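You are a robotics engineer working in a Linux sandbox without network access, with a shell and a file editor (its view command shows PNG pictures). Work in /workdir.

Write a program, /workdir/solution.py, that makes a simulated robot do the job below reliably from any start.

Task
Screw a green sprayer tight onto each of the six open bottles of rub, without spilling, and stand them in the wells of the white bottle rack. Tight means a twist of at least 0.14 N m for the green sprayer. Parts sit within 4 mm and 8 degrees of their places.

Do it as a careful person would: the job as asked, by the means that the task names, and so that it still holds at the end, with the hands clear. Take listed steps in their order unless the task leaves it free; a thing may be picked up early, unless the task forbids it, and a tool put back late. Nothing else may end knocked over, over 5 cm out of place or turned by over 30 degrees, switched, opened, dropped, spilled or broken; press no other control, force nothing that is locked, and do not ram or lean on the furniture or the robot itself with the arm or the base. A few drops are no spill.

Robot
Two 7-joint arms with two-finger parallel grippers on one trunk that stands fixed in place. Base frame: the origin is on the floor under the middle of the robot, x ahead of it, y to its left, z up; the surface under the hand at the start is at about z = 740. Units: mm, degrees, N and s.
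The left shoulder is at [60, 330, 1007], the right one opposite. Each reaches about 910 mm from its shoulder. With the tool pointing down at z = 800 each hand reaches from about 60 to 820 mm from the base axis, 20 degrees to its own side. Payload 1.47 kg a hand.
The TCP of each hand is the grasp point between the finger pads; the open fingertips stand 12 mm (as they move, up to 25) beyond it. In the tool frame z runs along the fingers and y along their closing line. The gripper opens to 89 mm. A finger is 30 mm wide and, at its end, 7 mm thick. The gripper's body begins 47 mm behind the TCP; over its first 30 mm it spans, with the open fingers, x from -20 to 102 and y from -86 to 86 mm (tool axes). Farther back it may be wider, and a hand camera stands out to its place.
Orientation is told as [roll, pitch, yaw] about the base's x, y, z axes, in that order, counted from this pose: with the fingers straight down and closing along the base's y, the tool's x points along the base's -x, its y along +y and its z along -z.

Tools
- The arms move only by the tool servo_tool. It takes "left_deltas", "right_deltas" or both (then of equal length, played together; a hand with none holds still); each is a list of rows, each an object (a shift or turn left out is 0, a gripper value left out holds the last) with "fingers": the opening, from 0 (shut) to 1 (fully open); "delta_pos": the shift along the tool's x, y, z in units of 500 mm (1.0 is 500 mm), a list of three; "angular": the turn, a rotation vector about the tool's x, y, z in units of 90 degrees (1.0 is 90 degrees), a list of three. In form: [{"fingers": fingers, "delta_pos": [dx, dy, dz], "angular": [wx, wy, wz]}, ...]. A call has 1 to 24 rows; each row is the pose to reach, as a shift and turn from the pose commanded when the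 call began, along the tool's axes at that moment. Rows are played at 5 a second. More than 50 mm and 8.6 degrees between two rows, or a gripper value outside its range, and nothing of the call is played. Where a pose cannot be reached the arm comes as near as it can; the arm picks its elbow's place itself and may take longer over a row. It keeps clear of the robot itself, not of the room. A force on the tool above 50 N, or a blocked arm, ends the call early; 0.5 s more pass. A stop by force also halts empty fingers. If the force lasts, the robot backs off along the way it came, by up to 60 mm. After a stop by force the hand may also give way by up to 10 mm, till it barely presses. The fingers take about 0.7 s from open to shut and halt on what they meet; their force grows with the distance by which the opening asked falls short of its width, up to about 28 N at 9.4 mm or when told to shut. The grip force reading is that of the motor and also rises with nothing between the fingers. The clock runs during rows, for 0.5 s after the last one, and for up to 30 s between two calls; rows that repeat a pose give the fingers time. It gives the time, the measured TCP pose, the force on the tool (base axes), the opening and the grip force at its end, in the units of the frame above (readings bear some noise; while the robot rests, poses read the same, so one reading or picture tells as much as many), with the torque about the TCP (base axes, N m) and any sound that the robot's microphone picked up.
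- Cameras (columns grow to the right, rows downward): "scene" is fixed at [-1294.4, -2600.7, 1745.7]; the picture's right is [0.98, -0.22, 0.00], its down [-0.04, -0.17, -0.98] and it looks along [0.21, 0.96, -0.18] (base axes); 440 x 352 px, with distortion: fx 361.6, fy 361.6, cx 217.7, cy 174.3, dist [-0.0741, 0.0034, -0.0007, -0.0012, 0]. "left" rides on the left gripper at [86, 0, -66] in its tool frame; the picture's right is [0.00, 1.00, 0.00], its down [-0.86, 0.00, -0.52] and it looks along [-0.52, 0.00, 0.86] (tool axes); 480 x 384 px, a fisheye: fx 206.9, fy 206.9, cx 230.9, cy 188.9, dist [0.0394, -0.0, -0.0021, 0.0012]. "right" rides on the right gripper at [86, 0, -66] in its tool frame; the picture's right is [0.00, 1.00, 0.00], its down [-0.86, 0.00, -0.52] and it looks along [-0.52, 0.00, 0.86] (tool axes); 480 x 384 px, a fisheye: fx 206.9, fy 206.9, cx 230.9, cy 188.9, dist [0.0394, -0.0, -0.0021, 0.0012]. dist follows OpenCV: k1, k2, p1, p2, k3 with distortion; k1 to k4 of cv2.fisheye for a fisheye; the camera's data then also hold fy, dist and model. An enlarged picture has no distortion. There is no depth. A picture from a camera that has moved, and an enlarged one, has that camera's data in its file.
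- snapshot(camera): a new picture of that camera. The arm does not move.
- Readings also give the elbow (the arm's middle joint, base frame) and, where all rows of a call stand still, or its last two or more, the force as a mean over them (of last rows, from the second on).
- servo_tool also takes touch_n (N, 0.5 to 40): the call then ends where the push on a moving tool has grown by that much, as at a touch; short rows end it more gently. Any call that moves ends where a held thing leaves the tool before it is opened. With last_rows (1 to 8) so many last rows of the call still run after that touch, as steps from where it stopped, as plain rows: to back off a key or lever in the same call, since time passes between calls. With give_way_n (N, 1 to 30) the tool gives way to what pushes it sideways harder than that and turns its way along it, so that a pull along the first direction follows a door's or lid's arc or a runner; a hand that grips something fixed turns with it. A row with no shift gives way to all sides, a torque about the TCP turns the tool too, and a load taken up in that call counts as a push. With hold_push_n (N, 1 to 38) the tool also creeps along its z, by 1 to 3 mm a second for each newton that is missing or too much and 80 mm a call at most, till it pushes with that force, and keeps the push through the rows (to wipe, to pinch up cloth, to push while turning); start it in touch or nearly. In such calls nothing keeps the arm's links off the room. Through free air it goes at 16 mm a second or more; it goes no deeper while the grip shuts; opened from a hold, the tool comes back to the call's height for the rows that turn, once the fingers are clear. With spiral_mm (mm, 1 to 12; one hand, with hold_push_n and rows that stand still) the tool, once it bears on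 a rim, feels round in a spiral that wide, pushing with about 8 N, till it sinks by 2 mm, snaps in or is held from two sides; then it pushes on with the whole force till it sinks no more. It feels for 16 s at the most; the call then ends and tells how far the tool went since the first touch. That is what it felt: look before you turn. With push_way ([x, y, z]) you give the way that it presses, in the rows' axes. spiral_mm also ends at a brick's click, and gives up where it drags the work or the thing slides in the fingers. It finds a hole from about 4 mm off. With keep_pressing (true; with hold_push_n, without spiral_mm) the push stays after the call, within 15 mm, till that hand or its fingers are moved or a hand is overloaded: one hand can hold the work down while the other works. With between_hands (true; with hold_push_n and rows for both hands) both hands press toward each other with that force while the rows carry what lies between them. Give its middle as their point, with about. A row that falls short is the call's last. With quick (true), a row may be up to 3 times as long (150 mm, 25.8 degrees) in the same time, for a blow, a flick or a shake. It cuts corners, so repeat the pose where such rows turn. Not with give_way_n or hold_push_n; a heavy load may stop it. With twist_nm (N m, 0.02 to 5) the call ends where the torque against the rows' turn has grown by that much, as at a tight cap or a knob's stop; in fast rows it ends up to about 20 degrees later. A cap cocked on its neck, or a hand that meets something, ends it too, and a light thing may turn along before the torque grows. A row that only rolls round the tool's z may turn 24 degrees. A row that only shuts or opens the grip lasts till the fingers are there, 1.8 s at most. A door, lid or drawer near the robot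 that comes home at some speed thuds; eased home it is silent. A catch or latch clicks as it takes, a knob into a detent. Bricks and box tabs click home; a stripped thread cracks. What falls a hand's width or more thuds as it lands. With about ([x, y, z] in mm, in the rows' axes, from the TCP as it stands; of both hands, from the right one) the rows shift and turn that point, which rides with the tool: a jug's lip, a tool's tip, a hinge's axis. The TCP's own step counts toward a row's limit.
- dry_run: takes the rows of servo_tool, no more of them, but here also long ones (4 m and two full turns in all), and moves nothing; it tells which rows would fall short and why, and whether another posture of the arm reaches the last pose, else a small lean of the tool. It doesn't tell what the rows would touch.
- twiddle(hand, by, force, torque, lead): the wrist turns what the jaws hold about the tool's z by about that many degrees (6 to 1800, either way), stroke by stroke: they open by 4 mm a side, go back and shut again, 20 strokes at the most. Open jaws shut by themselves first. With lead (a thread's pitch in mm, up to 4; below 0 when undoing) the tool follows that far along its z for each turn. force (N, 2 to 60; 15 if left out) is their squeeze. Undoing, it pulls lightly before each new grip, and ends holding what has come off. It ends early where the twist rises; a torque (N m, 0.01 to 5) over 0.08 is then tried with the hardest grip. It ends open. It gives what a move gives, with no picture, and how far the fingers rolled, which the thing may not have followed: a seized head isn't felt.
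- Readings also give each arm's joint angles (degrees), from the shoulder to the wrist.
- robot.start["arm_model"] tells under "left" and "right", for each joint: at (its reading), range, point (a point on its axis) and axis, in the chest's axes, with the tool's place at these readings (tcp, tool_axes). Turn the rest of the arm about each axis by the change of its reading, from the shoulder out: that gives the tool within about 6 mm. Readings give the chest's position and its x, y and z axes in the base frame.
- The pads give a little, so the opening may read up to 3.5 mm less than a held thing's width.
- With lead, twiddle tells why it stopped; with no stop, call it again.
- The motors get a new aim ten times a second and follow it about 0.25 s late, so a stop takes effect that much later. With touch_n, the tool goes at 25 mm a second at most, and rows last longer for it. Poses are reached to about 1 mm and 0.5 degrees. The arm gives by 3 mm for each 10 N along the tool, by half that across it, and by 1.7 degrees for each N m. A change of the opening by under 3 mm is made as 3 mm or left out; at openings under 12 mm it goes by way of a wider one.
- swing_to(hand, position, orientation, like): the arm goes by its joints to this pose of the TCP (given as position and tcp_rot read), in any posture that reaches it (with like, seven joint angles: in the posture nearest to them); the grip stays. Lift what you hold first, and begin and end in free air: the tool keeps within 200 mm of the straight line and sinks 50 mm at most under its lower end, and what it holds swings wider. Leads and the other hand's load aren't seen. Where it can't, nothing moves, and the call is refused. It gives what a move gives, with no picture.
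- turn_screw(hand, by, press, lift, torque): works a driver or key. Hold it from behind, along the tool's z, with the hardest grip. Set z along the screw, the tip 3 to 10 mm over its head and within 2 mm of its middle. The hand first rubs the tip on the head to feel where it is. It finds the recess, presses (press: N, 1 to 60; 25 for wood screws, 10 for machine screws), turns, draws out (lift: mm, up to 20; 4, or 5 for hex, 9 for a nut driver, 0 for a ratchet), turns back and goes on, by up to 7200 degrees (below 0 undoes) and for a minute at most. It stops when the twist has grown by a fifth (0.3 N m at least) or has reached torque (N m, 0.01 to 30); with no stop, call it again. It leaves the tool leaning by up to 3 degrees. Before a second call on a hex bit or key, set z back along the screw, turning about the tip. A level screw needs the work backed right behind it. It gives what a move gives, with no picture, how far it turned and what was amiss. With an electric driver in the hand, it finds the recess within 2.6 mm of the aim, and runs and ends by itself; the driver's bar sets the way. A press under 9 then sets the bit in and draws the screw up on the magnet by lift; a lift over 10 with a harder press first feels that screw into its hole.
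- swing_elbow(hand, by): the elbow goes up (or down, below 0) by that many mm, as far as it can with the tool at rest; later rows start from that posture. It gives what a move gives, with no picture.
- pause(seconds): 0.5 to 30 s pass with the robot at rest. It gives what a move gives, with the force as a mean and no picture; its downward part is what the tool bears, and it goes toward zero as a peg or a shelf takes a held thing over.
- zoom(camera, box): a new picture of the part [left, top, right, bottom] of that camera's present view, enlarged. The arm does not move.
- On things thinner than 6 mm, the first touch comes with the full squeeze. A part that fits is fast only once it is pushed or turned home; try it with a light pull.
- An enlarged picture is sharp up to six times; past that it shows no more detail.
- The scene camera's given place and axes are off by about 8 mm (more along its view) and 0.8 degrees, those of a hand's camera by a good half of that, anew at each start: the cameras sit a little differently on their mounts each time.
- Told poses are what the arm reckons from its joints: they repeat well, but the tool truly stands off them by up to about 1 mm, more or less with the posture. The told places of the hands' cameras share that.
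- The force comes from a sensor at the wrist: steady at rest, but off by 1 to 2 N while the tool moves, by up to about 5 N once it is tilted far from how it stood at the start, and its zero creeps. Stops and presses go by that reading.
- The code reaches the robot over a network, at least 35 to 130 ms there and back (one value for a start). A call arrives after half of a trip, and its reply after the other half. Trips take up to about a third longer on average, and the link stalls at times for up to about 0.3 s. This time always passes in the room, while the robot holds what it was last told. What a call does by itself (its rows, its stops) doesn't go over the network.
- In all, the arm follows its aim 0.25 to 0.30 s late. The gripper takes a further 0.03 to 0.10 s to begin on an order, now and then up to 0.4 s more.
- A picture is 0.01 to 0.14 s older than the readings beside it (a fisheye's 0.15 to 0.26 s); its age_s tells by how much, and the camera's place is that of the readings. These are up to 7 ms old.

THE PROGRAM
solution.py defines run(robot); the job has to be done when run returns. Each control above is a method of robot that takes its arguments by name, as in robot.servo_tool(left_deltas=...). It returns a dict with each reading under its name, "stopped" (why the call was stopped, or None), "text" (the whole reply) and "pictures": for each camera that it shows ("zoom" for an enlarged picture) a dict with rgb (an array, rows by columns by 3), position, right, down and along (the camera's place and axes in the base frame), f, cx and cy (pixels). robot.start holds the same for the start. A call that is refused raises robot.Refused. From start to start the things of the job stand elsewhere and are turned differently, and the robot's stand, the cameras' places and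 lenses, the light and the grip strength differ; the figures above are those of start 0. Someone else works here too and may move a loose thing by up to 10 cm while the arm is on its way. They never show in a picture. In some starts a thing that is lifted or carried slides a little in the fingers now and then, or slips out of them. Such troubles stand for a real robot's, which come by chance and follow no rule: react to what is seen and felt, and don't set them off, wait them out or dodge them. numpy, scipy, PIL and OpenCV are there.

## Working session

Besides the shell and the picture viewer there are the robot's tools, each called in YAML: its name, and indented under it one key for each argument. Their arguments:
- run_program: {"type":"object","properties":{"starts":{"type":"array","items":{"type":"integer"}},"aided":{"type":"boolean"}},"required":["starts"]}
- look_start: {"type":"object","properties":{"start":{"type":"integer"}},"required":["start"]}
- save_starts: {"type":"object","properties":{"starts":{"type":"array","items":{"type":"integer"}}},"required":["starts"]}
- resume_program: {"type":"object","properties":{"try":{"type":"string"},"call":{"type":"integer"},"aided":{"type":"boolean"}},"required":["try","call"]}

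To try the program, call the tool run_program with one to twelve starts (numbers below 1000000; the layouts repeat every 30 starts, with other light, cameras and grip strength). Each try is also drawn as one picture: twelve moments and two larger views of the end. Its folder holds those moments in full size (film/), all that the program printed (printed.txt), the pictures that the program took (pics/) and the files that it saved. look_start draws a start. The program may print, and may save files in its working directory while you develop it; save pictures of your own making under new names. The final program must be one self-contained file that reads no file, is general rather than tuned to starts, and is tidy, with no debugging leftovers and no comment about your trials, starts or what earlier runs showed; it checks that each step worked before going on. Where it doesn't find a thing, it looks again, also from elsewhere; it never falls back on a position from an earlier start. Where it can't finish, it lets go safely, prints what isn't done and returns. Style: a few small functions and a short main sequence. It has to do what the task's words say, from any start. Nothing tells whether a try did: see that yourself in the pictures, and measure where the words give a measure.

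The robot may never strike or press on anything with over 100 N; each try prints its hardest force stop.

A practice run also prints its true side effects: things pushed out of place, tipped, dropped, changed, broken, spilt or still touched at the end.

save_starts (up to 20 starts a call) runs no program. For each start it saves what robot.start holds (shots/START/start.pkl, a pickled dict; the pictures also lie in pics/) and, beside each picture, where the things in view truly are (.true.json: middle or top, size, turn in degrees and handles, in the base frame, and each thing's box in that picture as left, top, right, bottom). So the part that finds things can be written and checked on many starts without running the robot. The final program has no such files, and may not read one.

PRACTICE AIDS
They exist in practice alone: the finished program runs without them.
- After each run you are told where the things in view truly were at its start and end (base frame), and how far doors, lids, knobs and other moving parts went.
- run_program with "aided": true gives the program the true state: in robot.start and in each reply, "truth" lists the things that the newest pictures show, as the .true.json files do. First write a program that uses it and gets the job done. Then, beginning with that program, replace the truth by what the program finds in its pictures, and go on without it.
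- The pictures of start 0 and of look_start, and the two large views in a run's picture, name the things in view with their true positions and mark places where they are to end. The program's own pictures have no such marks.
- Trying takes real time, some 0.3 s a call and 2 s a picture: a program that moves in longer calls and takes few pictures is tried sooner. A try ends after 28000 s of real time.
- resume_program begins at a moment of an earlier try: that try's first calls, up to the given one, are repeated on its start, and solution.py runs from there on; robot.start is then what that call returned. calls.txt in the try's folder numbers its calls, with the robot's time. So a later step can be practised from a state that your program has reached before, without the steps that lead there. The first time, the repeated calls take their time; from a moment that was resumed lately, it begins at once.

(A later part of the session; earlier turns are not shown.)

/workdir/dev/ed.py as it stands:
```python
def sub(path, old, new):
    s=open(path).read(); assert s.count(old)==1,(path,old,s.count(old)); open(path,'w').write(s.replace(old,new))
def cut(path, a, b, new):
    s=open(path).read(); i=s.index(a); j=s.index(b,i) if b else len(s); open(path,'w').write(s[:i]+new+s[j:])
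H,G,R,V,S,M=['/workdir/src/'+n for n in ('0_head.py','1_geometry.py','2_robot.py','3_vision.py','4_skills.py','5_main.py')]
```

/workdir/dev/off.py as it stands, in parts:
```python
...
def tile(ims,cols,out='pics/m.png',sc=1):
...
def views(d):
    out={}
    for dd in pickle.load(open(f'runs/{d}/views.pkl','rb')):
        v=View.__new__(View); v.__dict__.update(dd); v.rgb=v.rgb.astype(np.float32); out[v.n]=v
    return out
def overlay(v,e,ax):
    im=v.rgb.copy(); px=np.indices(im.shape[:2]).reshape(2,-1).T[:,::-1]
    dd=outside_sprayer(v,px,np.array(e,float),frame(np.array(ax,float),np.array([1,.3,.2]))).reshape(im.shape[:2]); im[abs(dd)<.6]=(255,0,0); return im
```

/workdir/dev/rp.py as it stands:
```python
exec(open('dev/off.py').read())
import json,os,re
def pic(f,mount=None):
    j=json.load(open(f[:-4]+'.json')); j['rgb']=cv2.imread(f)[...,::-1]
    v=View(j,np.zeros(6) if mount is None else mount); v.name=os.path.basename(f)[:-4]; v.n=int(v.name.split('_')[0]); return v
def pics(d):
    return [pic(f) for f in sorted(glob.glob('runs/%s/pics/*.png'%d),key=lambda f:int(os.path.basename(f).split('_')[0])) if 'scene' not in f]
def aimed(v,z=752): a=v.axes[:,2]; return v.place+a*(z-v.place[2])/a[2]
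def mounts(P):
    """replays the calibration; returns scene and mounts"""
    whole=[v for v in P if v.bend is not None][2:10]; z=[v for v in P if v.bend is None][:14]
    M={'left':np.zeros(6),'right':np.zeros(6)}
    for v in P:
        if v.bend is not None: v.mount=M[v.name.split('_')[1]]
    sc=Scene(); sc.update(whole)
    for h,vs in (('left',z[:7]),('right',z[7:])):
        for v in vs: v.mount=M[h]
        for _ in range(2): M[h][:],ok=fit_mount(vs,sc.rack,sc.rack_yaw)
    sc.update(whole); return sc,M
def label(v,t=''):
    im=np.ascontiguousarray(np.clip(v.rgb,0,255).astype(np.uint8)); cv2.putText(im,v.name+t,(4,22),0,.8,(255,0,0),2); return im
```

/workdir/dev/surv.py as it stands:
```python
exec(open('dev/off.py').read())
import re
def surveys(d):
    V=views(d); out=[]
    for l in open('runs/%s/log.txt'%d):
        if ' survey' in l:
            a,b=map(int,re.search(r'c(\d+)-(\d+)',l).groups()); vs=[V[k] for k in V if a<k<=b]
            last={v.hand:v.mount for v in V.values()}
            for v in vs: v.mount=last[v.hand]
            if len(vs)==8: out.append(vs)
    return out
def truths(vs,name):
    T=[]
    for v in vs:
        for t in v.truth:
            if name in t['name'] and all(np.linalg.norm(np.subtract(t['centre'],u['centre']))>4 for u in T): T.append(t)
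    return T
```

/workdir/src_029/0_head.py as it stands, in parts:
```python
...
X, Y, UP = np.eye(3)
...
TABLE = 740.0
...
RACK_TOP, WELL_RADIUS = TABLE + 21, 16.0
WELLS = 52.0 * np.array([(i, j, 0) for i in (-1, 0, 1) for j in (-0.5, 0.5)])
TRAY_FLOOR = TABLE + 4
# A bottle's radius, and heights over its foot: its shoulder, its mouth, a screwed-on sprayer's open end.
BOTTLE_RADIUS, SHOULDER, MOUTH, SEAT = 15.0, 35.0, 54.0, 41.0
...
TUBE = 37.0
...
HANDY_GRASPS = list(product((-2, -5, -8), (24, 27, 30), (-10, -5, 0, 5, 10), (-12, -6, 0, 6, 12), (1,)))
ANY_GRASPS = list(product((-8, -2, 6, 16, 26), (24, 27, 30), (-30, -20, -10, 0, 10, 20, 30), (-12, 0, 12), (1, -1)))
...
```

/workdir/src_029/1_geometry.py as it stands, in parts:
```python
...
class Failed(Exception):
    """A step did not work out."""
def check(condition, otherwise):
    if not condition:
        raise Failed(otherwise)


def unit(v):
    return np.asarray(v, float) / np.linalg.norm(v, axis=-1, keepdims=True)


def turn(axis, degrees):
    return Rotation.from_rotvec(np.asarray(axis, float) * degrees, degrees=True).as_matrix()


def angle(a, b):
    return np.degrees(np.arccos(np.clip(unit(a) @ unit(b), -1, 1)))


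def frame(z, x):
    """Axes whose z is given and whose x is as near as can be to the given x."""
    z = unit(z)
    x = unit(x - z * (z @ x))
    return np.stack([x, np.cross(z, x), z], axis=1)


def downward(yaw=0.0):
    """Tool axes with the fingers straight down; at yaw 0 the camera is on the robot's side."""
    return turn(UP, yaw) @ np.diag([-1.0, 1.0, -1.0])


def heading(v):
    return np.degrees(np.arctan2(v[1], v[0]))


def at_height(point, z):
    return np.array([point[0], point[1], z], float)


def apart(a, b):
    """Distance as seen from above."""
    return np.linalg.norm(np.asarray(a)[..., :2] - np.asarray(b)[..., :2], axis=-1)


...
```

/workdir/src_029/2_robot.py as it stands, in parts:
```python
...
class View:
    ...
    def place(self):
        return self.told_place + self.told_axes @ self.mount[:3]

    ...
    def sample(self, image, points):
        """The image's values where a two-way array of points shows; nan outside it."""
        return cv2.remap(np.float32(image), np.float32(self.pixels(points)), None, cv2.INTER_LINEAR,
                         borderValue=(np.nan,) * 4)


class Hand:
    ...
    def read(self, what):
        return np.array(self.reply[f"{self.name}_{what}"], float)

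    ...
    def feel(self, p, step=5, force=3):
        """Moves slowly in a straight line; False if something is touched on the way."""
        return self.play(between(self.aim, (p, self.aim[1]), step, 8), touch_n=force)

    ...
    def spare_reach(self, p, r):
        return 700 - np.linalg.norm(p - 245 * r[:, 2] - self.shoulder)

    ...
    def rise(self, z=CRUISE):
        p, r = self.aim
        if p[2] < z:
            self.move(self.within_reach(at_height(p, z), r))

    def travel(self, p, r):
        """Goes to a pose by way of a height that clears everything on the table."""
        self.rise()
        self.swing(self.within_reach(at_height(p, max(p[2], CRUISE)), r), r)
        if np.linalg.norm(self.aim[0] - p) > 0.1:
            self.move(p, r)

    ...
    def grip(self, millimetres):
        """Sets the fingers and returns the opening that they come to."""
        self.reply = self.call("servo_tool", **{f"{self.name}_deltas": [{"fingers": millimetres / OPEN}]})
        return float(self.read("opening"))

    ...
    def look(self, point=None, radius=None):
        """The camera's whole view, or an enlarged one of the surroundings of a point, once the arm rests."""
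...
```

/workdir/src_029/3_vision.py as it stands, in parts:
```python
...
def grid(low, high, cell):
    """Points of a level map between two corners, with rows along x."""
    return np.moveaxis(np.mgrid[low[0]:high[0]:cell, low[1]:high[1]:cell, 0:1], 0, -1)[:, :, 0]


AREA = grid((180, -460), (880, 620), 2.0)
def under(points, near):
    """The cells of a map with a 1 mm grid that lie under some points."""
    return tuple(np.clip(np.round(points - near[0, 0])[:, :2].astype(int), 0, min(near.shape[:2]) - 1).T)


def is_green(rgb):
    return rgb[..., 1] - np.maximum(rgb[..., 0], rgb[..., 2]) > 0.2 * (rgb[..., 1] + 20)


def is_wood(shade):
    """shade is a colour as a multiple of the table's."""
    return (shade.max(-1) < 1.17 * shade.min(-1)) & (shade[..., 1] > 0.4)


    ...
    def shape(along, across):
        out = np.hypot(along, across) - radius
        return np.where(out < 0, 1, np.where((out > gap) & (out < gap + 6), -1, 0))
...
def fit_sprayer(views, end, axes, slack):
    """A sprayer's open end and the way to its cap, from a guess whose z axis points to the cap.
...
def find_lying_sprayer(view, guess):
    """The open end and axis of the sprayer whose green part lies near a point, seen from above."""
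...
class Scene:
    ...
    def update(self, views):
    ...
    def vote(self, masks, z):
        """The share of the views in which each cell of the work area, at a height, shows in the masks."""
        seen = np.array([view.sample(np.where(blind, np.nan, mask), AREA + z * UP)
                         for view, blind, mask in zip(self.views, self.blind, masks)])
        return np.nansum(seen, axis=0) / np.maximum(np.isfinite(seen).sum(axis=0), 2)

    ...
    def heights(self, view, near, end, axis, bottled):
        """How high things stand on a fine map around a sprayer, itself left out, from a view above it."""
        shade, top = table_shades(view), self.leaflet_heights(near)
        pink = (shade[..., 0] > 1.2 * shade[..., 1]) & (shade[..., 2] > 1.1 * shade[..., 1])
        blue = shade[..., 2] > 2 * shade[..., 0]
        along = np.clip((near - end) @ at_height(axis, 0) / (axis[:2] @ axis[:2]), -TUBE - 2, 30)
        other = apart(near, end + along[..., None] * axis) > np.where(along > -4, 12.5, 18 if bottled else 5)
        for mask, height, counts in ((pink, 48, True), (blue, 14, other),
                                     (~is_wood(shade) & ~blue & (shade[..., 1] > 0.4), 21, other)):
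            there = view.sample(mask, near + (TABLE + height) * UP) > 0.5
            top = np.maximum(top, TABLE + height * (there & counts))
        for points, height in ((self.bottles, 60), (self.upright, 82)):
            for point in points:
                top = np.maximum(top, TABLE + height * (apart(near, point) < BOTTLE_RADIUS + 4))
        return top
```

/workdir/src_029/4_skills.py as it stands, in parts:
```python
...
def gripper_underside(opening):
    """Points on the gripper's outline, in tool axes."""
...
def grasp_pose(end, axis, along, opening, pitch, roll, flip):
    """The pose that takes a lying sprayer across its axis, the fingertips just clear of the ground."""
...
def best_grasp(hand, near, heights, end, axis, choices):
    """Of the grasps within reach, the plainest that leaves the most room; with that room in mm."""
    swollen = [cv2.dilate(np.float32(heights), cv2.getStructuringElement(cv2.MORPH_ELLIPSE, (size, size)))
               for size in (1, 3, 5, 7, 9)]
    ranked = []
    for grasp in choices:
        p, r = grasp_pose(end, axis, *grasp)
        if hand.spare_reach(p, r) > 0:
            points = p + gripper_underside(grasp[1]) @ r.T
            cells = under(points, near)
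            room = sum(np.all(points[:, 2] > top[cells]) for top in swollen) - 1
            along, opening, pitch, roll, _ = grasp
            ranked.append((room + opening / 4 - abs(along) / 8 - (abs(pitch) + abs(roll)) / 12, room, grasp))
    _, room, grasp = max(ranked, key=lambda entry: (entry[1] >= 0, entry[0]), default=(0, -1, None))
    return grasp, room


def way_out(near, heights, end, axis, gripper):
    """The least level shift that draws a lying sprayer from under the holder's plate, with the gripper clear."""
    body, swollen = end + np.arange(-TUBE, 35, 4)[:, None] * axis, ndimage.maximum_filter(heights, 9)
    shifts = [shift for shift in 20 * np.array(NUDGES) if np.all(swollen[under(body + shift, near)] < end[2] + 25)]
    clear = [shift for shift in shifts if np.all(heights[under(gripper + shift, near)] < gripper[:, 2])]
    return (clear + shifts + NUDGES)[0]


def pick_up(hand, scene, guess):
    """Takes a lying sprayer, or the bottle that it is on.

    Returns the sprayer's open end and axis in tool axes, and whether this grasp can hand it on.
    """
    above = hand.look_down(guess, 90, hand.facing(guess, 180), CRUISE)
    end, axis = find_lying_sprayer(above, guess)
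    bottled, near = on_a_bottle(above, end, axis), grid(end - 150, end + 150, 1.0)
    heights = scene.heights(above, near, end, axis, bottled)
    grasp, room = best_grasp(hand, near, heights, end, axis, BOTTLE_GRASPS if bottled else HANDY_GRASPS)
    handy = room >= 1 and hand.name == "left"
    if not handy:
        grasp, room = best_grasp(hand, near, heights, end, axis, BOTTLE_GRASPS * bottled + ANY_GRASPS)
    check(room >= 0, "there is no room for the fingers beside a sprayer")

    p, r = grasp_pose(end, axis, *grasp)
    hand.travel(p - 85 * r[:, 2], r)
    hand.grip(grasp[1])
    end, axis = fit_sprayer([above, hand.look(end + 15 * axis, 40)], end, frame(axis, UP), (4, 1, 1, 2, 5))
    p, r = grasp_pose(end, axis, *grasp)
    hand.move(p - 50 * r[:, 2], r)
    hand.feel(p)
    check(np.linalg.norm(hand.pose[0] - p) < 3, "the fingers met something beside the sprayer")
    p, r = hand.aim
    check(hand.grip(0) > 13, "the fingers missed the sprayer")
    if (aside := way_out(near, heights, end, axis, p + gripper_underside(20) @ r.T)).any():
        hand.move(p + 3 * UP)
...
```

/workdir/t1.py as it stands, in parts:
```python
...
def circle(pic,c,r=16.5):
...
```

View /workdir/pics/m.png

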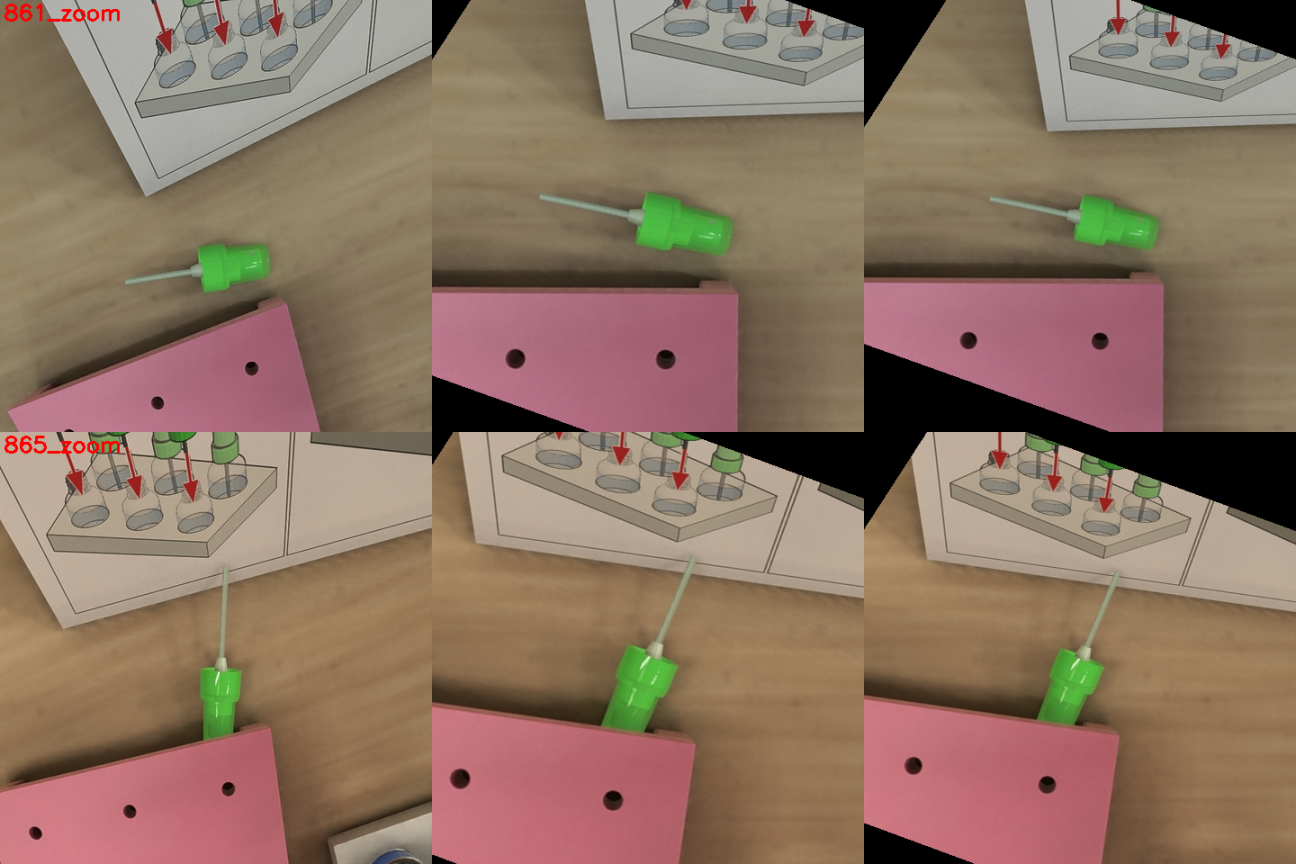

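```bash
cd /workdir; cat >> dev/rp.py <<'EOF'
class FH(Hand):
    def __init__(s,name): s.name=name; s.side=1 if name=='left' else -1; s.shoulder=np.array([60,330*s.side,1007.])
EOF
python3 - <<'EOF'
exec(open('dev/rp.py').read())
ims=[]
for d,n,n2,g in (('030_start141',861,None,(578,143,751)),('030_start133',865,870,(640,118,751))):
    P=pics(d); sc,M=mounts(P); N={v.n:v for v in P}; v=N[n]; v.mount=M['left']; hand=FH('left')
    sc.bottles=[]
    print(M,sc.leaflet[0],heading(sc.leaflet[1][:,0]))
    end,axis=find_lying_sprayer(v,np.array(g,float)); near=grid(end-150,end+150,1.); h=sc.heights(v,near,end,axis,False)
    print(end,axis,best_grasp(hand,near,h,end,axis,HANDY_GRASPS),gr:=best_grasp(hand,near,h,end,axis,ANY_GRASPS))
    if n2:
        N[n2].mount=M['left']; end,axis=fit_sprayer([v,N[n2]],end,frame(axis,UP),(4,1,1,2,5)); print(end,axis)
    p,r=grasp_pose(end,axis,*gr[0]); G=p+gripper_underside(gr[0][1])@r.T
    print('way',way_out(near,h,end,axis,p+gripper_underside(20)@r.T))
    im=np.dstack([np.clip((h-740)*3,0,255)]*3); im=cv2.resize(im,None,fx=2,fy=2,interpolation=0)
    for q in G:
        c=((q-near[0,0])*2).astype(int); bad=q[2]<h[under(q[None],near)][0]+2
        if 0<=c[0]<600 and 0<=c[1]<600: im[c[0]:c[0]+2,c[1]:c[1]+2]=(255,0,0) if bad else (0,255,255)
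    for t in range(-37,35):
        c=((end+t*axis-near[0,0])*2).astype(int); cv2.circle(im,(int(c[1]),int(c[0])),2 if t<0 else 4,(0,255,0),-1)
    ims.append(im[::-1,::-1])
tile(ims,2)
EOF
sed -n 803,830p runs/030_start133/calls.txt | tr '\n' ';'
```

```text
{'left': array([ 4.76,  0.8 , -7.77, -0.15,  0.33, -0.11]), 'right': array([-2.58,  5.18, -4.89,  0.37, -0.14, -0.11])} [624. -42.   0.] 2.0
[576.44 153.32 752.83] [-0.22 -0.97 -0.13] ((-2, 30, 0, 0, 1), np.int64(-1)) ((-2, 30, 0, 0, 1), np.int64(-1))
way [11.8 15.4  0. ]
{'left': array([-3.66,  1.08,  0.58,  0.14, -0.13,  0.06]), 'right': array([-5.12,  1.68,  0.35,  0.17, -0.46, -0.16])} [660. -26.   0.] -8.0
[647.22 113.8  752.36] [-0.91  0.39 -0.12] ((-2, 30, 0, 0, 1), np.int64(-1)) ((-2, 30, 0, 0, -1), np.int64(4))
[646.99 114.24 755.01] [-0.91  0.38 -0.17]
way [ -5.55 -43.02   0.  ]
803 1223.5 s swing_to;804 1224.6 s pause;805 1224.7 s zoom;806 1229.3 s swing_to;807 1230.9 s servo_tool;808 1231.9 s servo_tool;809 1233.0 s pause;810 1233.1 s zoom;811 1234.3 s servo_tool;812 1237.1 s servo_tool;813 1238.1 s servo_tool;814 1239.1 s servo_tool;815 1240.5 s servo_tool;816 1242.5 s servo_tool;817 1243.9 s servo_tool;818 1245.9 s swing_to;819 1247.5 s servo_tool;820 1251.8 s servo_tool;821 1252.8 s servo_tool;822 1254.8 s servo_tool;823 1256.6 s swing_to;824 1257.6 s servo_tool;825 1258.4 s swing_to;826 1259.2 s swing_to;827 1260.4 s servo_tool;828 1261.7 s swing_to;829 1262.8 s pause;830 1262.9 s snapshot;
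```

View /workdir/pics/m.png

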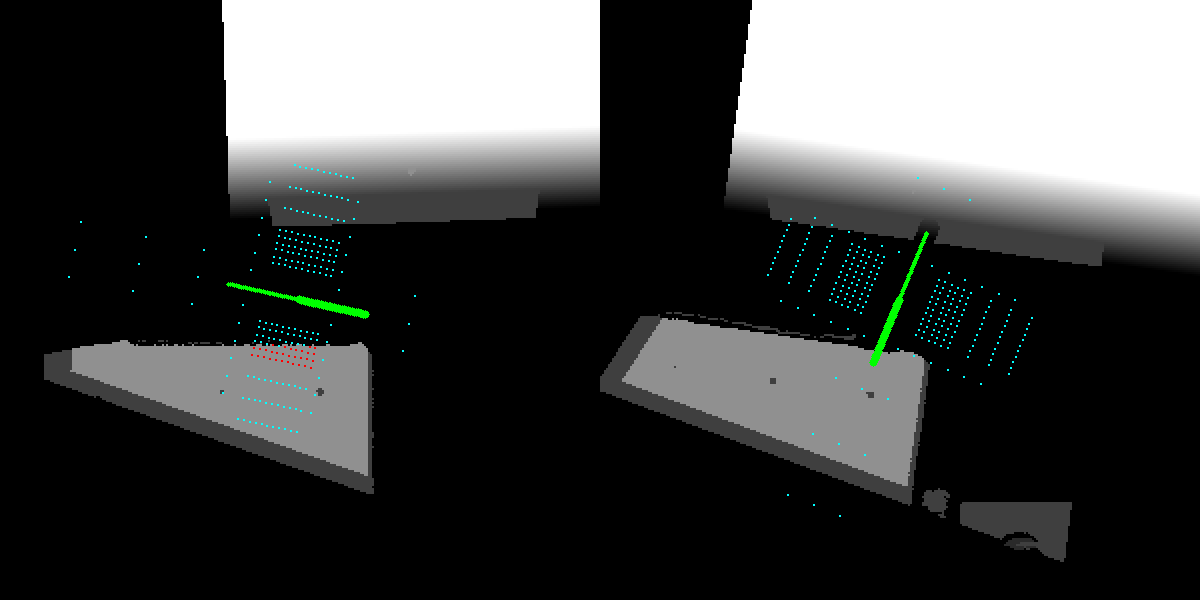

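```bash
cd /workdir; python3 - <<'EOF'
exec(open('dev/rp.py').read())
ims=[]
for d in ('030_start132','030_start137'):
    P=pics(d)
    idx=[i for i in range(25,len(P)) if P[i].bend is not None and P[i-1].bend is None]
    print(d,[(P[i-2].name,P[i-1].name,P[i-1].place.round().tolist()) for i in idx])
    for i in idx[:-1]: ims+=[label(P[i-2],d[-3:]),label(P[i-1])]
tile(ims,4,sc=.62)
EOF
```

```text
030_start132 [('110_zoom', '116_zoom', [299.0, 257.0, 918.0]), ('158_zoom', '163_zoom', [451.0, 90.0, 919.0]), ('904_zoom', '910_zoom', [297.0, 258.0, 918.0]), ('1077_zoom', '1080_zoom', [426.0, 62.0, 1005.0])]
030_start137 [('246_zoom', '259_zoom', [537.0, 379.0, 1041.0]), ('848_zoom', '854_zoom', [691.0, 465.0, 884.0]), ('1021_zoom', '1024_zoom', [451.0, 193.0, 1005.0])]
```

View /workdir/pics/m.png

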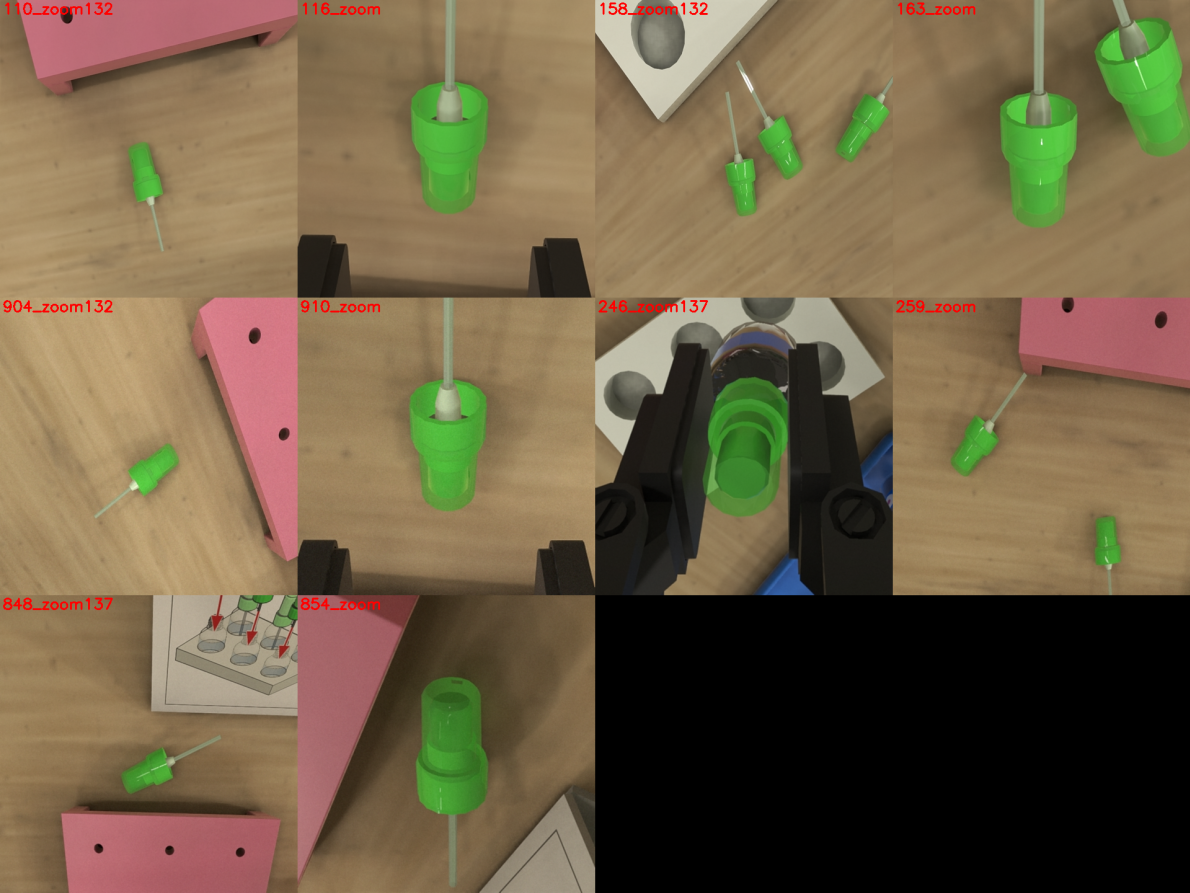

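```bash
cd /workdir; python3 - <<'EOF'
exec(open('dev/rp.py').read())
P=pics('030_start132'); sc,M=mounts(P); N={v.n:v for v in P}; print(M, sc.lying)
v,w=N[110],N[116]; v.mount=w.mount=M['left']
g=min(sc.lying,key=lambda p:apart(p,(384,266)))
end,axis=find_lying_sprayer(v,g); print(end,axis)
try: print(fit_sprayer([v,w],end,frame(axis,UP),(4,1,1,2,5)))
except Failed as e: print(e)
e2,a2=fit_sprayer([w],end,frame(axis,UP),(1,4,4,5,1)); print(e2,a2)
tile([overlay(v,end,axis),overlay(w,end,axis),overlay(w,e2,a2)],3,sc=.8)
EOF
sed -n 85,105p runs/030_start132/calls.txt | tr '\n' ';'
```

```text
{'left': array([ 1.65, -0.64, -2.07, -0.  , -0.25, -0.71]), 'right': array([ 1.25, -3.34, -2.69, -0.17,  0.12, -0.15])} [array([398., 266., 751.]), array([372.,  56., 751.]), array([368.,  90., 751.]), array([572.,  32., 751.]), array([458., 394., 751.]), array([346.,   4., 751.])]
[386.35 265.26 752.46] [ 0.99  0.1  -0.13]
the sprayer's outline doesn't fit
[386.46 266.53 751.6 ] [ 0.99  0.1  -0.14]
85 132.9 s servo_tool;86 134.8 s swing_to;87 137.1 s swing_to;88 144.7 s swing_to;89 145.9 s pause;90 146.0 s zoom;91 150.2 s swing_to;92 151.9 s servo_tool;93 153.2 s servo_tool;94 154.3 s pause;95 154.4 s zoom;96 155.4 s servo_tool;97 156.5 s servo_tool;98 158.0 s servo_tool;99 158.8 s swing_to;100 160.1 s servo_tool;101 166.5 s swing_to;102 167.3 s servo_tool;103 168.8 s swing_to;104 170.0 s pause;105 170.1 s snapshot;
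```

View /workdir/pics/m.png

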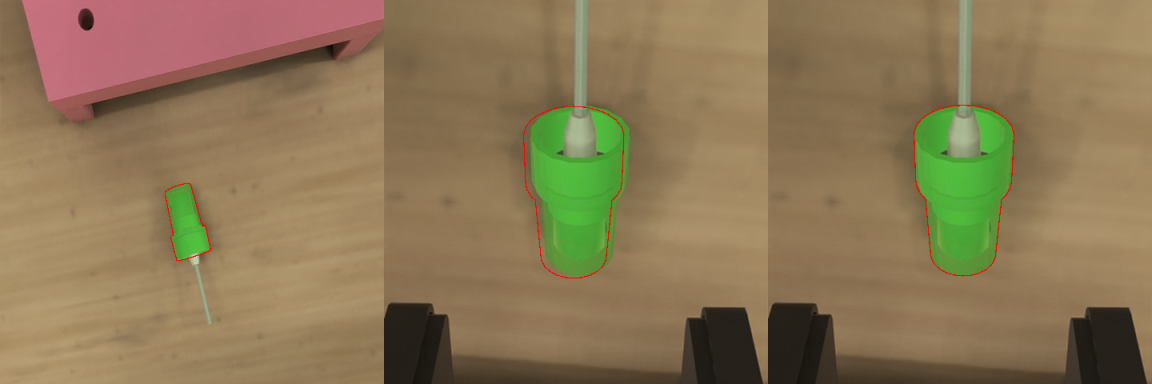

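```bash
cd /workdir; cat > /tmp/t.py <<'EOF'
exec(open('dev/surv.py').read())
import os
rows=[]
for d in sorted(os.listdir('runs')):
    if not d.startswith(('026','027')): continue
    V=views(d); L=open('runs/%s/log.txt'%d).read().split('\n')
    for i,l in enumerate(L):
        m=re.search(r'c(\d+)-\d+ .*on_a_bottle',l)
        if not m: continue
        v=V[int(m.group(1))]; g=re.search(r'-> \(\[(.*?)\],\[(.*?)\]',L[i-1]); end=np.array(g.group(1).split(),float); axis=unit(np.array(g.group(2).split(','),float))
        nx=[k for k in V if v.n<k<v.n+10]
        if not nx or V[nx[0]].bend is not None: continue
        w=V[nx[0]]; T=[t for t in v.truth if 'green' in t['name']]
        if not T: continue
        t=min(T,key=lambda t:apart(t['centre'],end)); F=frame(axis,UP); out=[]
        for vs,sl in (([v,w],(4,1,1,2,5)),([w],(4,4,.3,2,2)),([w],(3,4,.15,1,1))):
            try: e,a=fit_sprayer(vs,end,F,sl); out+=[e[2]-t['centre'][2],(e-end)@F[:,1],(e-end)@axis,angle(a,axis)]
            except Failed: out+=[np.nan]*4
        rows.append(out)
        if np.isnan(out).any() or max(abs(out[0]),abs(out[4]),abs(out[8]))>2.5: print(d,v.n,t['centre'],np.array(out),flush=True)
rows=np.array(rows); print(len(rows)); print(np.nanmean(rows,0)); print(np.nanstd(rows,0)); print(np.nanmax(abs(rows),0))
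EOF
time timeout 570 python3 /tmp/t.py
```

```text
027_start60 597 [332.0, 156.0, 752.0] [-2.9  -0.03  0.46  0.29 -2.16 -0.06  0.04  0.32 -2.14 -0.06  0.01  0.22]
027_start65 220 [388.0, -10.0, 755.0] [ 2.79 -0.18 -0.7   2.32  1.37 -0.3   0.05  3.57  2.49 -0.28  0.02  1.23]
027_start70 551 [355.0, 55.0, 755.0] [ 3.9   0.36 -0.67  1.13  2.08  0.5   0.06  3.32  3.07  0.51  0.02  1.22]
027_start80 90 [453.0, 148.0, 752.0] [-2.73 -0.41  0.39  0.66 -1.63 -0.63  0.09  1.27 -1.75 -0.63  0.02  0.66]
027_start80 464 [540.0, -41.0, 752.0] [-4.29  0.17  0.53  0.67 -3.56  0.13 -0.04  1.15 -3.35  0.11 -0.02  0.41]
138
[-0.6  -0.07  0.12  0.55 -0.29 -0.11  0.08  0.88 -0.29 -0.11  0.02  0.46]
[0.95 0.17 0.2  1.25 0.72 0.28 0.05 0.83 0.82 0.28 0.02 0.29]
[ 4.29  0.61  0.88 10.14  3.56  0.91  0.5   7.04  3.35  0.91  0.23  2.44]
real	0m35.502s
user	0m33.086s
sys	0m2.151s
```

```bash
cd /workdir; cat > /tmp/e.py <<'EOF'
exec(open('dev/ed.py').read())
sub(H,'''TRAY_FLOOR = TABLE + 4
''','''TRAY_FLOOR, HOLDER_TOP = TABLE + 4, TABLE + 48
''')
sub(V,'''        for mask, height, counts in ((pink, 48, True), (blue, 14, other),
                                     (~is_wood(shade) & ~blue & (shade[..., 1] > 0.4), 21, other)):
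            there = view.sample(mask, near + (TABLE + height) * UP) > 0.5
            top = np.maximum(top, TABLE + height * (there & counts))
''','''        for mask, z, counts in ((pink, HOLDER_TOP, True), (blue, TABLE + 14, other),
                                (~is_wood(shade) & ~blue & (shade[..., 1] > 0.4), RACK_TOP, other)):
            top = np.maximum(top, z * (counts & (view.sample(mask, near + z * UP) > 0.5)))
''')
cut(S,'def way_out(','def pick_up(','''def is_clear(points, near, heights):
    points = points.reshape(-1, 3)
    return bool(np.all(points[:, 2] > heights[under(points, near)]))


def way_out(near, heights, end, axis, gripper):
    """The shortest level shift that draws a lying sprayer from under the holder's plate."""
    body = end + np.arange(-TUBE, 35, 4)[:, None] * axis
    plate = ndimage.maximum_filter(HOLDER_TOP * (heights == HOLDER_TOP), 9)
    shifts = [shift for shift in grid((-48, -48), (49, 49), 4.0).reshape(-1, 3) if is_clear(body + shift, near, plate)]
    return min(shifts, default=0 * UP,
               key=lambda shift: np.linalg.norm(shift) - 15 * is_clear(gripper + shift, near, heights))


def best_push(hand, near, heights, end, axis):
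    """The start pose and shift with which shut fingers push a lying sprayer to where it has the most room."""
    swollen, room = ndimage.maximum_filter(heights, 5), ndimage.distance_transform_edt(heights <= TABLE)
    green, pushes = end + np.outer((5, 15, 30), axis), []
    for yaw, beside, length in product(range(0, 360, 15), (-90, 90), (20, 40, 60)):
        way, r = turn(UP, yaw) @ X, downward(yaw + beside)
        over_tube = way @ axis > 0.3
        p = at_height(end + 17 * axis - (22 + 8 * abs(way @ axis)) * way, TABLE + (43 if over_tube else 29))
        path = np.linspace(0, length, 13)[:, None, None] * way
        spare = room[under((green + path).reshape(-1, 3), near)]
        if spare.min() > 8 and hand.spare_reach(p, r) > 0 and is_clear(p + gripper_underside(0) @ r.T + path, near, swollen):
            pushes.append((min(spare[-3:].min(), 45) - length / 10, p, r, (length + 5) * way))
    check(pushes, "there is no room for the fingers beside a sprayer")
    return max(pushes, key=lambda push: push[0])[1:]


def push(hand, p, r, shift):
    hand.travel(p + 70 * UP, r)
    hand.grip(0)
    if hand.feel(p):
        hand.feel(p + shift)
    hand.rise()


''')
sub(S,'''    check(room >= 0, "there is no room for the fingers beside a sprayer")
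''','''    if room < 0:
        push(hand, *best_push(hand, near, heights, end, axis))
        raise Failed("a sprayer had to be pushed into the open first")
''')
sub(S,'''fit_sprayer([above, hand.look(end + 15 * axis, 40)], end, frame(axis, UP), (4, 1, 1, 2, 5))''','''fit_sprayer([hand.look(end + 15 * axis, 40)], end, frame(axis, UP), (4, 4, 0.3, 2, 3))''')
EOF
python3 /tmp/e.py; cat > /tmp/t.py <<'EOF'
exec(open('dev/rp.py').read())
ims=[]
for d,n,g in (('030_start141',861,(578,143,751)),('030_start133',865,(640,118,751)),('030_start137',848,None),('030_start132',158,(368,90,751))):
    P=pics(d); sc,M=mounts(P); N={v.n:v for v in P}; v=N[n]; v.mount=M['left']; hand=FH('left')
    sc.bottles=[]
    if g is None: g=min(sc.lying,key=lambda p:apart(p,v.place))
    end,axis=find_lying_sprayer(v,np.array(g,float)); near=grid(end-150,end+150,1.); h=sc.heights(v,near,end,axis,False)
    gr=best_grasp(hand,near,h,end,axis,ANY_GRASPS); p,r=grasp_pose(end,axis,*gr[0]); t=time.time()
    print(d,end,axis,gr,'way',way_out(near,h,end,axis,p+gripper_underside(20)@r.T),time.time()-t)
    t=time.time(); p,r,s=best_push(hand,near,h,end,axis); print(p,heading(r[:,0]),s,time.time()-t)
    im=np.dstack([np.clip((h-740)*3,0,255)]*3); im=cv2.resize(im,None,fx=2,fy=2,interpolation=0)
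    for sh,col in ((0*s,(0,255,255)),(s,(255,255,0))):
      for q in p+sh+gripper_underside(0)@r.T:
        c=((q-near[0,0])*2).astype(int)
        if 0<=c[0]<600 and 0<=c[1]<600: im[c[0]:c[0]+2,c[1]:c[1]+2]=col
    for t in range(-37,35):
        c=((end+t*axis-near[0,0])*2).astype(int); cv2.circle(im,(int(c[1]),int(c[0])),2 if t<0 else 6,(0,255,0),-1)
    ims.append(im[::-1,::-1])
tile(ims,2,sc=.8)
EOF
python3 /tmp/t.py
```

```text
030_start141 [576.44 153.32 752.83] [-0.22 -0.97 -0.13] ((-2, 30, 0, 0, 1), np.int64(-1)) way [4. 0. 0.] 0.019599437713623047
[572.78 107.11 769.  ] 180.0 [ 0. 25.  0.] 0.021680355072021484
030_start133 [647.22 113.8  752.36] [-0.91  0.39 -0.12] ((-2, 30, 0, 0, -1), np.int64(4)) way [8. 4. 0.] 0.01602959632873535Traceback (most recent call last):
  File "/tmp/t.py", line 10, in <module>
    t=time.time(); p,r,s=best_push(hand,near,h,end,axis); print(p,heading(r[:,0]),s,time.time()-t)
                         ~~~~~~~~~^^^^^^^^^^^^^^^^^^^^^^
  File "/workdir/src/4_skills.py", line 98, in best_push
    check(pushes, "there is no room for the fingers beside a sprayer")
    ~~~~~^^^^^^^^^^^^^^^^^^^^^^^^^^^^^^^^^^^^^^^^^^^^^^^^^^^^^^^^^^^^^
  File "/workdir/src/1_geometry.py", line 10, in check
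    raise Failed(otherwise)
Failed: there is no room for the fingers beside a sprayer
```

View /workdir/pics/m.png

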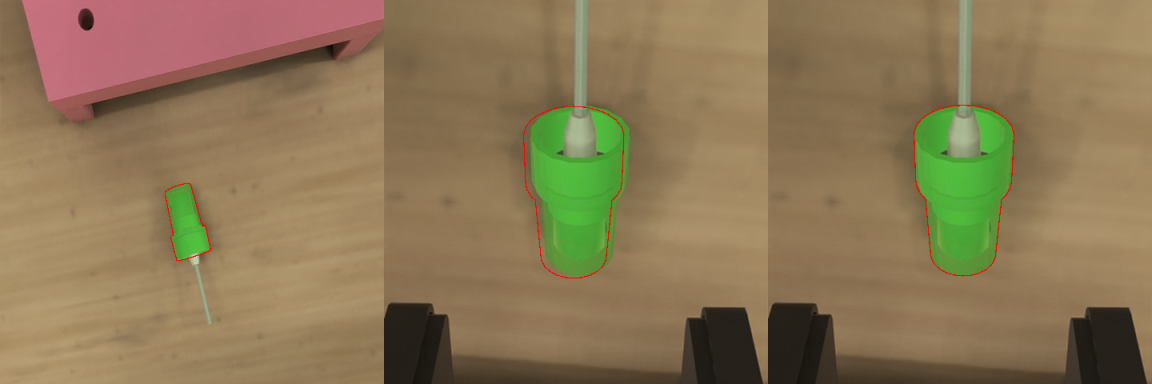

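```bash
cd /workdir; cat > /tmp/t2.py <<'EOF'
exec(open('dev/rp.py').read())
P=pics('030_start141'); sc,M=mounts(P); N={v.n:v for v in P}; v=N[861]; v.mount=M['left']; hand=FH('left'); sc.bottles=[]
end,axis=find_lying_sprayer(v,np.array((578,143,751.))); near=grid(end-150,end+150,1.); heights=sc.heights(v,near,end,axis,False)
swollen, room = ndimage.maximum_filter(heights, 5), ndimage.distance_transform_edt(heights <= TABLE)
green=end + np.outer((5, 15, 30), axis)
for yaw, beside, length in product((255,270,285,300,75,90), (-90, 90), (20, 40, 60)):
        way, r = turn(UP, yaw) @ X, downward(yaw + beside)
        over_tube = way @ axis > 0.3
        p = at_height(end + 17 * axis - (22 + 8 * abs(way @ axis)) * way, TABLE + (43 if over_tube else 29))
        path = np.linspace(0, length, 13)[:, None, None] * way
        spare = room[under((green + path).reshape(-1, 3), near)]
        if beside>0 or length==20: print(yaw,beside,length,spare.min().round(),spare[-3:].round(),hand.spare_reach(p,r).round(),is_clear(p + gripper_underside(0) @ r.T + path, near, swollen))
EOF
python3 /tmp/t2.py
```

```text
255 -90 20 14.0 [17. 14. 19.] 154.0 False
255 90 20 14.0 [17. 14. 19.] 154.0 True
255 90 40 13.0 [16. 22. 34.] 154.0 False
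255 90 60 13.0 [29. 37. 51.] 154.0 False
270 -90 20 16.0 [22. 19. 24.] 161.0 False
270 90 20 16.0 [22. 19. 24.] 161.0 False
270 90 40 16.0 [25. 30. 40.] 161.0 False
270 90 60 16.0 [39. 42. 46.] 161.0 False
285 -90 20 16.0 [27. 24. 27.] 168.0 False
285 90 20 16.0 [27. 24. 27.] 168.0 False
285 90 40 16.0 [29. 31. 35.] 168.0 False
285 90 60 16.0 [25. 27. 31.] 168.0 False
300 -90 20 16.0 [29. 29. 30.] 173.0 False
300 90 20 16.0 [29. 29. 30.] 173.0 False
300 90 40 16.0 [19. 21. 25.] 173.0 False
300 90 60 10.0 [10. 12. 16.] 173.0 False
75 -90 20 16.0 [25. 25. 22.] 148.0 False
75 90 20 16.0 [25. 25. 22.] 148.0 False
75 90 40 16.0 [31. 29. 25.] 148.0 False
75 90 60 16.0 [32. 29. 31.] 148.0 False
90 -90 20 16.0 [20. 20. 17.] 141.0 True
90 90 20 16.0 [20. 20. 17.] 141.0 False
90 90 40 16.0 [21. 19. 16.] 141.0 False
90 90 60 15.0 [21. 19. 17.] 141.0 False
```

```bash
cd /workdir; cat > /tmp/e.py <<'EOF'
exec(open('dev/ed.py').read())
cut(S,'def best_push(','def pick_up(','''def best_push(hand, near, heights, end, axis):
    """A start pose and a shift by which shut fingers, passing over the tube, push a collar into the open."""
    swollen, room = ndimage.maximum_filter(heights, 5), ndimage.distance_transform_edt(heights <= TABLE)
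    green, pushes = end + np.outer((7, 18, 30), axis), []
    for yaw, beside, aside, length in product(range(0, 360, 15), (-90, 90), (0, -6, 6), (20, 40, 60)):
        r, way = downward(yaw + beside), turn(UP, yaw) @ X
        p, path = green[0] - 24 * way + aside * r[:, 0] + 31 * UP, np.linspace(0, length, 13)[:, None, None] * way
        spare = room[under(green + path, near)].reshape(-1, 3)
        if (np.all(spare >= np.minimum(spare[0], 9)) and hand.spare_reach(p, r) > 0
                and is_clear(p + gripper_underside(0) @ r.T + path, near, swollen)):
            pushes.append((min(spare[-1, 0], 40) - length / 10 - abs(aside) / 3, p, r, (length + 7) * way))
    check(pushes, "there is no room for the fingers beside a sprayer")
    return max(pushes, key=lambda entry: entry[0])[1:]


def push(hand, p, r, shift):
    hand.travel(p + 60 * UP, r)
    hand.grip(0)
    if hand.feel(p):
        hand.feel(p + shift)


''')
cut(S,'def is_clear(','def way_out(','''def is_clear(points, near, heights):
    return bool(np.all(points[..., 2].ravel() > heights[under(points, near)]))


''')
sub(V,'''    return tuple(np.clip(np.round(points - near[0, 0])[:, :2].astype(int), 0, min(near.shape[:2]) - 1).T)
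''','''    cells = np.round(points - near[0, 0]).reshape(-1, 3)[:, :2].astype(int)
    return tuple(np.clip(cells, 0, min(near.shape[:2]) - 1).T)
''')
sub(S,'''            points = p + gripper_underside(grasp[1]) @ r.T
            cells = under(points, near)
            room = sum(np.all(points[:, 2] > top[cells]) for top in swollen) - 1
''','''            points = p + gripper_underside(grasp[1]) @ r.T
            room = sum(is_clear(points, near, top) for top in swollen) - 1
''')
EOF
python3 /tmp/e.py; sed -i 's/t=time.time(); p,r,s=best_push(hand,near,h,end,axis); print(p,heading(r\[:,0\]),s,time.time()-t)/t=time.time()\n    try: p,r,s=best_push(hand,near,h,end,axis); print(p,heading(r[:,0]),s,time.time()-t)\n    except Failed as e: print(e); continue/' /tmp/t.py; python3 /tmp/t.py
```

```text
030_start141 [576.44 153.32 752.83] [-0.22 -0.97 -0.13] ((-2, 30, 0, 0, 1), -1) way [4. 0. 0.] 0.01882338523864746
[574.93 170.54 782.93] 180.0 [ -0. -67.   0.] 0.05612468719482422
030_start133 [647.22 113.8  752.36] [-0.91  0.39 -0.12] ((-2, 30, 0, 0, -1), 4) way [8. 4. 0.] 0.015548229217529297
[646.82 140.52 782.52] 180.0 [ -0. -47.   0.] 0.03962349891662598Traceback (most recent call last):
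  File "/tmp/t.py", line 7, in <module>
    end,axis=find_lying_sprayer(v,np.array(g,float)); near=grid(end-150,end+150,1.); h=sc.heights(v,near,end,axis,False)
             ~~~~~~~~~~~~~~~~~~^^^^^^^^^^^^^^^^^^^^^
  File "/workdir/src/3_vision.py", line 203, in find_lying_sprayer
    check(scores[cell] > 0.5, "the sprayer is not where it was seen")
    ~~~~~^^^^^^^^^^^^^^^^^^^^^^^^^^^^^^^^^^^^^^^^^^^^^^^^^^^^^^^^^^^^
  File "/workdir/src/1_geometry.py", line 10, in check
    raise Failed(otherwise)
Failed: the sprayer is not where it was seen
```

View /workdir/pics/m.png

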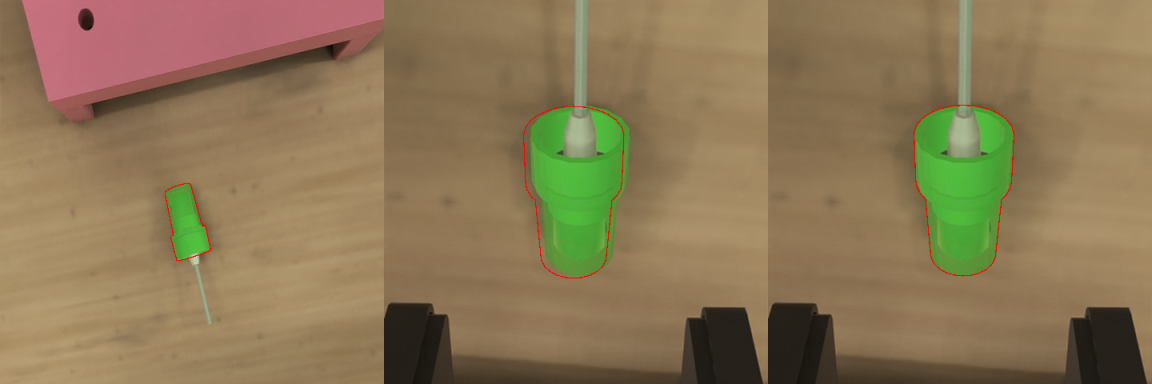

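```bash
cd /workdir; cat > /tmp/t3.py <<'EOF'
exec(open('dev/rp.py').read())
P=pics('030_start137'); sc,M=mounts(P); N={v.n:v for v in P}; print(N[848].place, sc.lying)
W=[v for v in P if v.bend is not None][2:]
for i in range(0,len(W),8):
    sc.update(W[i:i+8]); print(W[i].n,[p.tolist() for p in sc.lying])
    green=is_green(np.array([v.rgb for v in W[i:i+8]]))
    b=ndimage.gaussian_filter(np.max([ndimage.uniform_filter(sc.vote(green,z),7) for z in TABLE+np.arange(11,80,10)],axis=0),2)
    print('  score',[round(float(b[apart(AREA,p)<6].max()),2) for p in sc.lying], b[apart(AREA,N[848].place)<20].max())
EOF
python3 /tmp/t3.py
```

```text
[ 710.6  337.2 1041.1] [array([548., 426., 751.]), array([536., 378., 751.]), array([456., 228., 751.]), array([494., 324., 751.]), array([422., 184., 751.])]
2 [[548.0, 426.0, 751.0], [536.0, 378.0, 751.0], [456.0, 228.0, 751.0], [494.0, 324.0, 751.0], [422.0, 184.0, 751.0]]
  score [0.95, 0.93, 0.93, 0.93, 0.89] 0.17595561782113753
38 [[710.0, 336.0, 751.0], [550.0, 428.0, 751.0], [492.0, 324.0, 751.0], [458.0, 228.0, 751.0], [422.0, 184.0, 751.0]]
  score [0.47, 0.92, 0.92, 0.91, 0.89] 0.4718396644346021
288 [[368.0, 94.0, 751.0], [710.0, 336.0, 751.0]]
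  score [0.7, 0.46] 0.46056193358546993
894 []
  score [] 1.5012625543141902e-17
1060 []
  score [] 1.4308072526735538e-20
```

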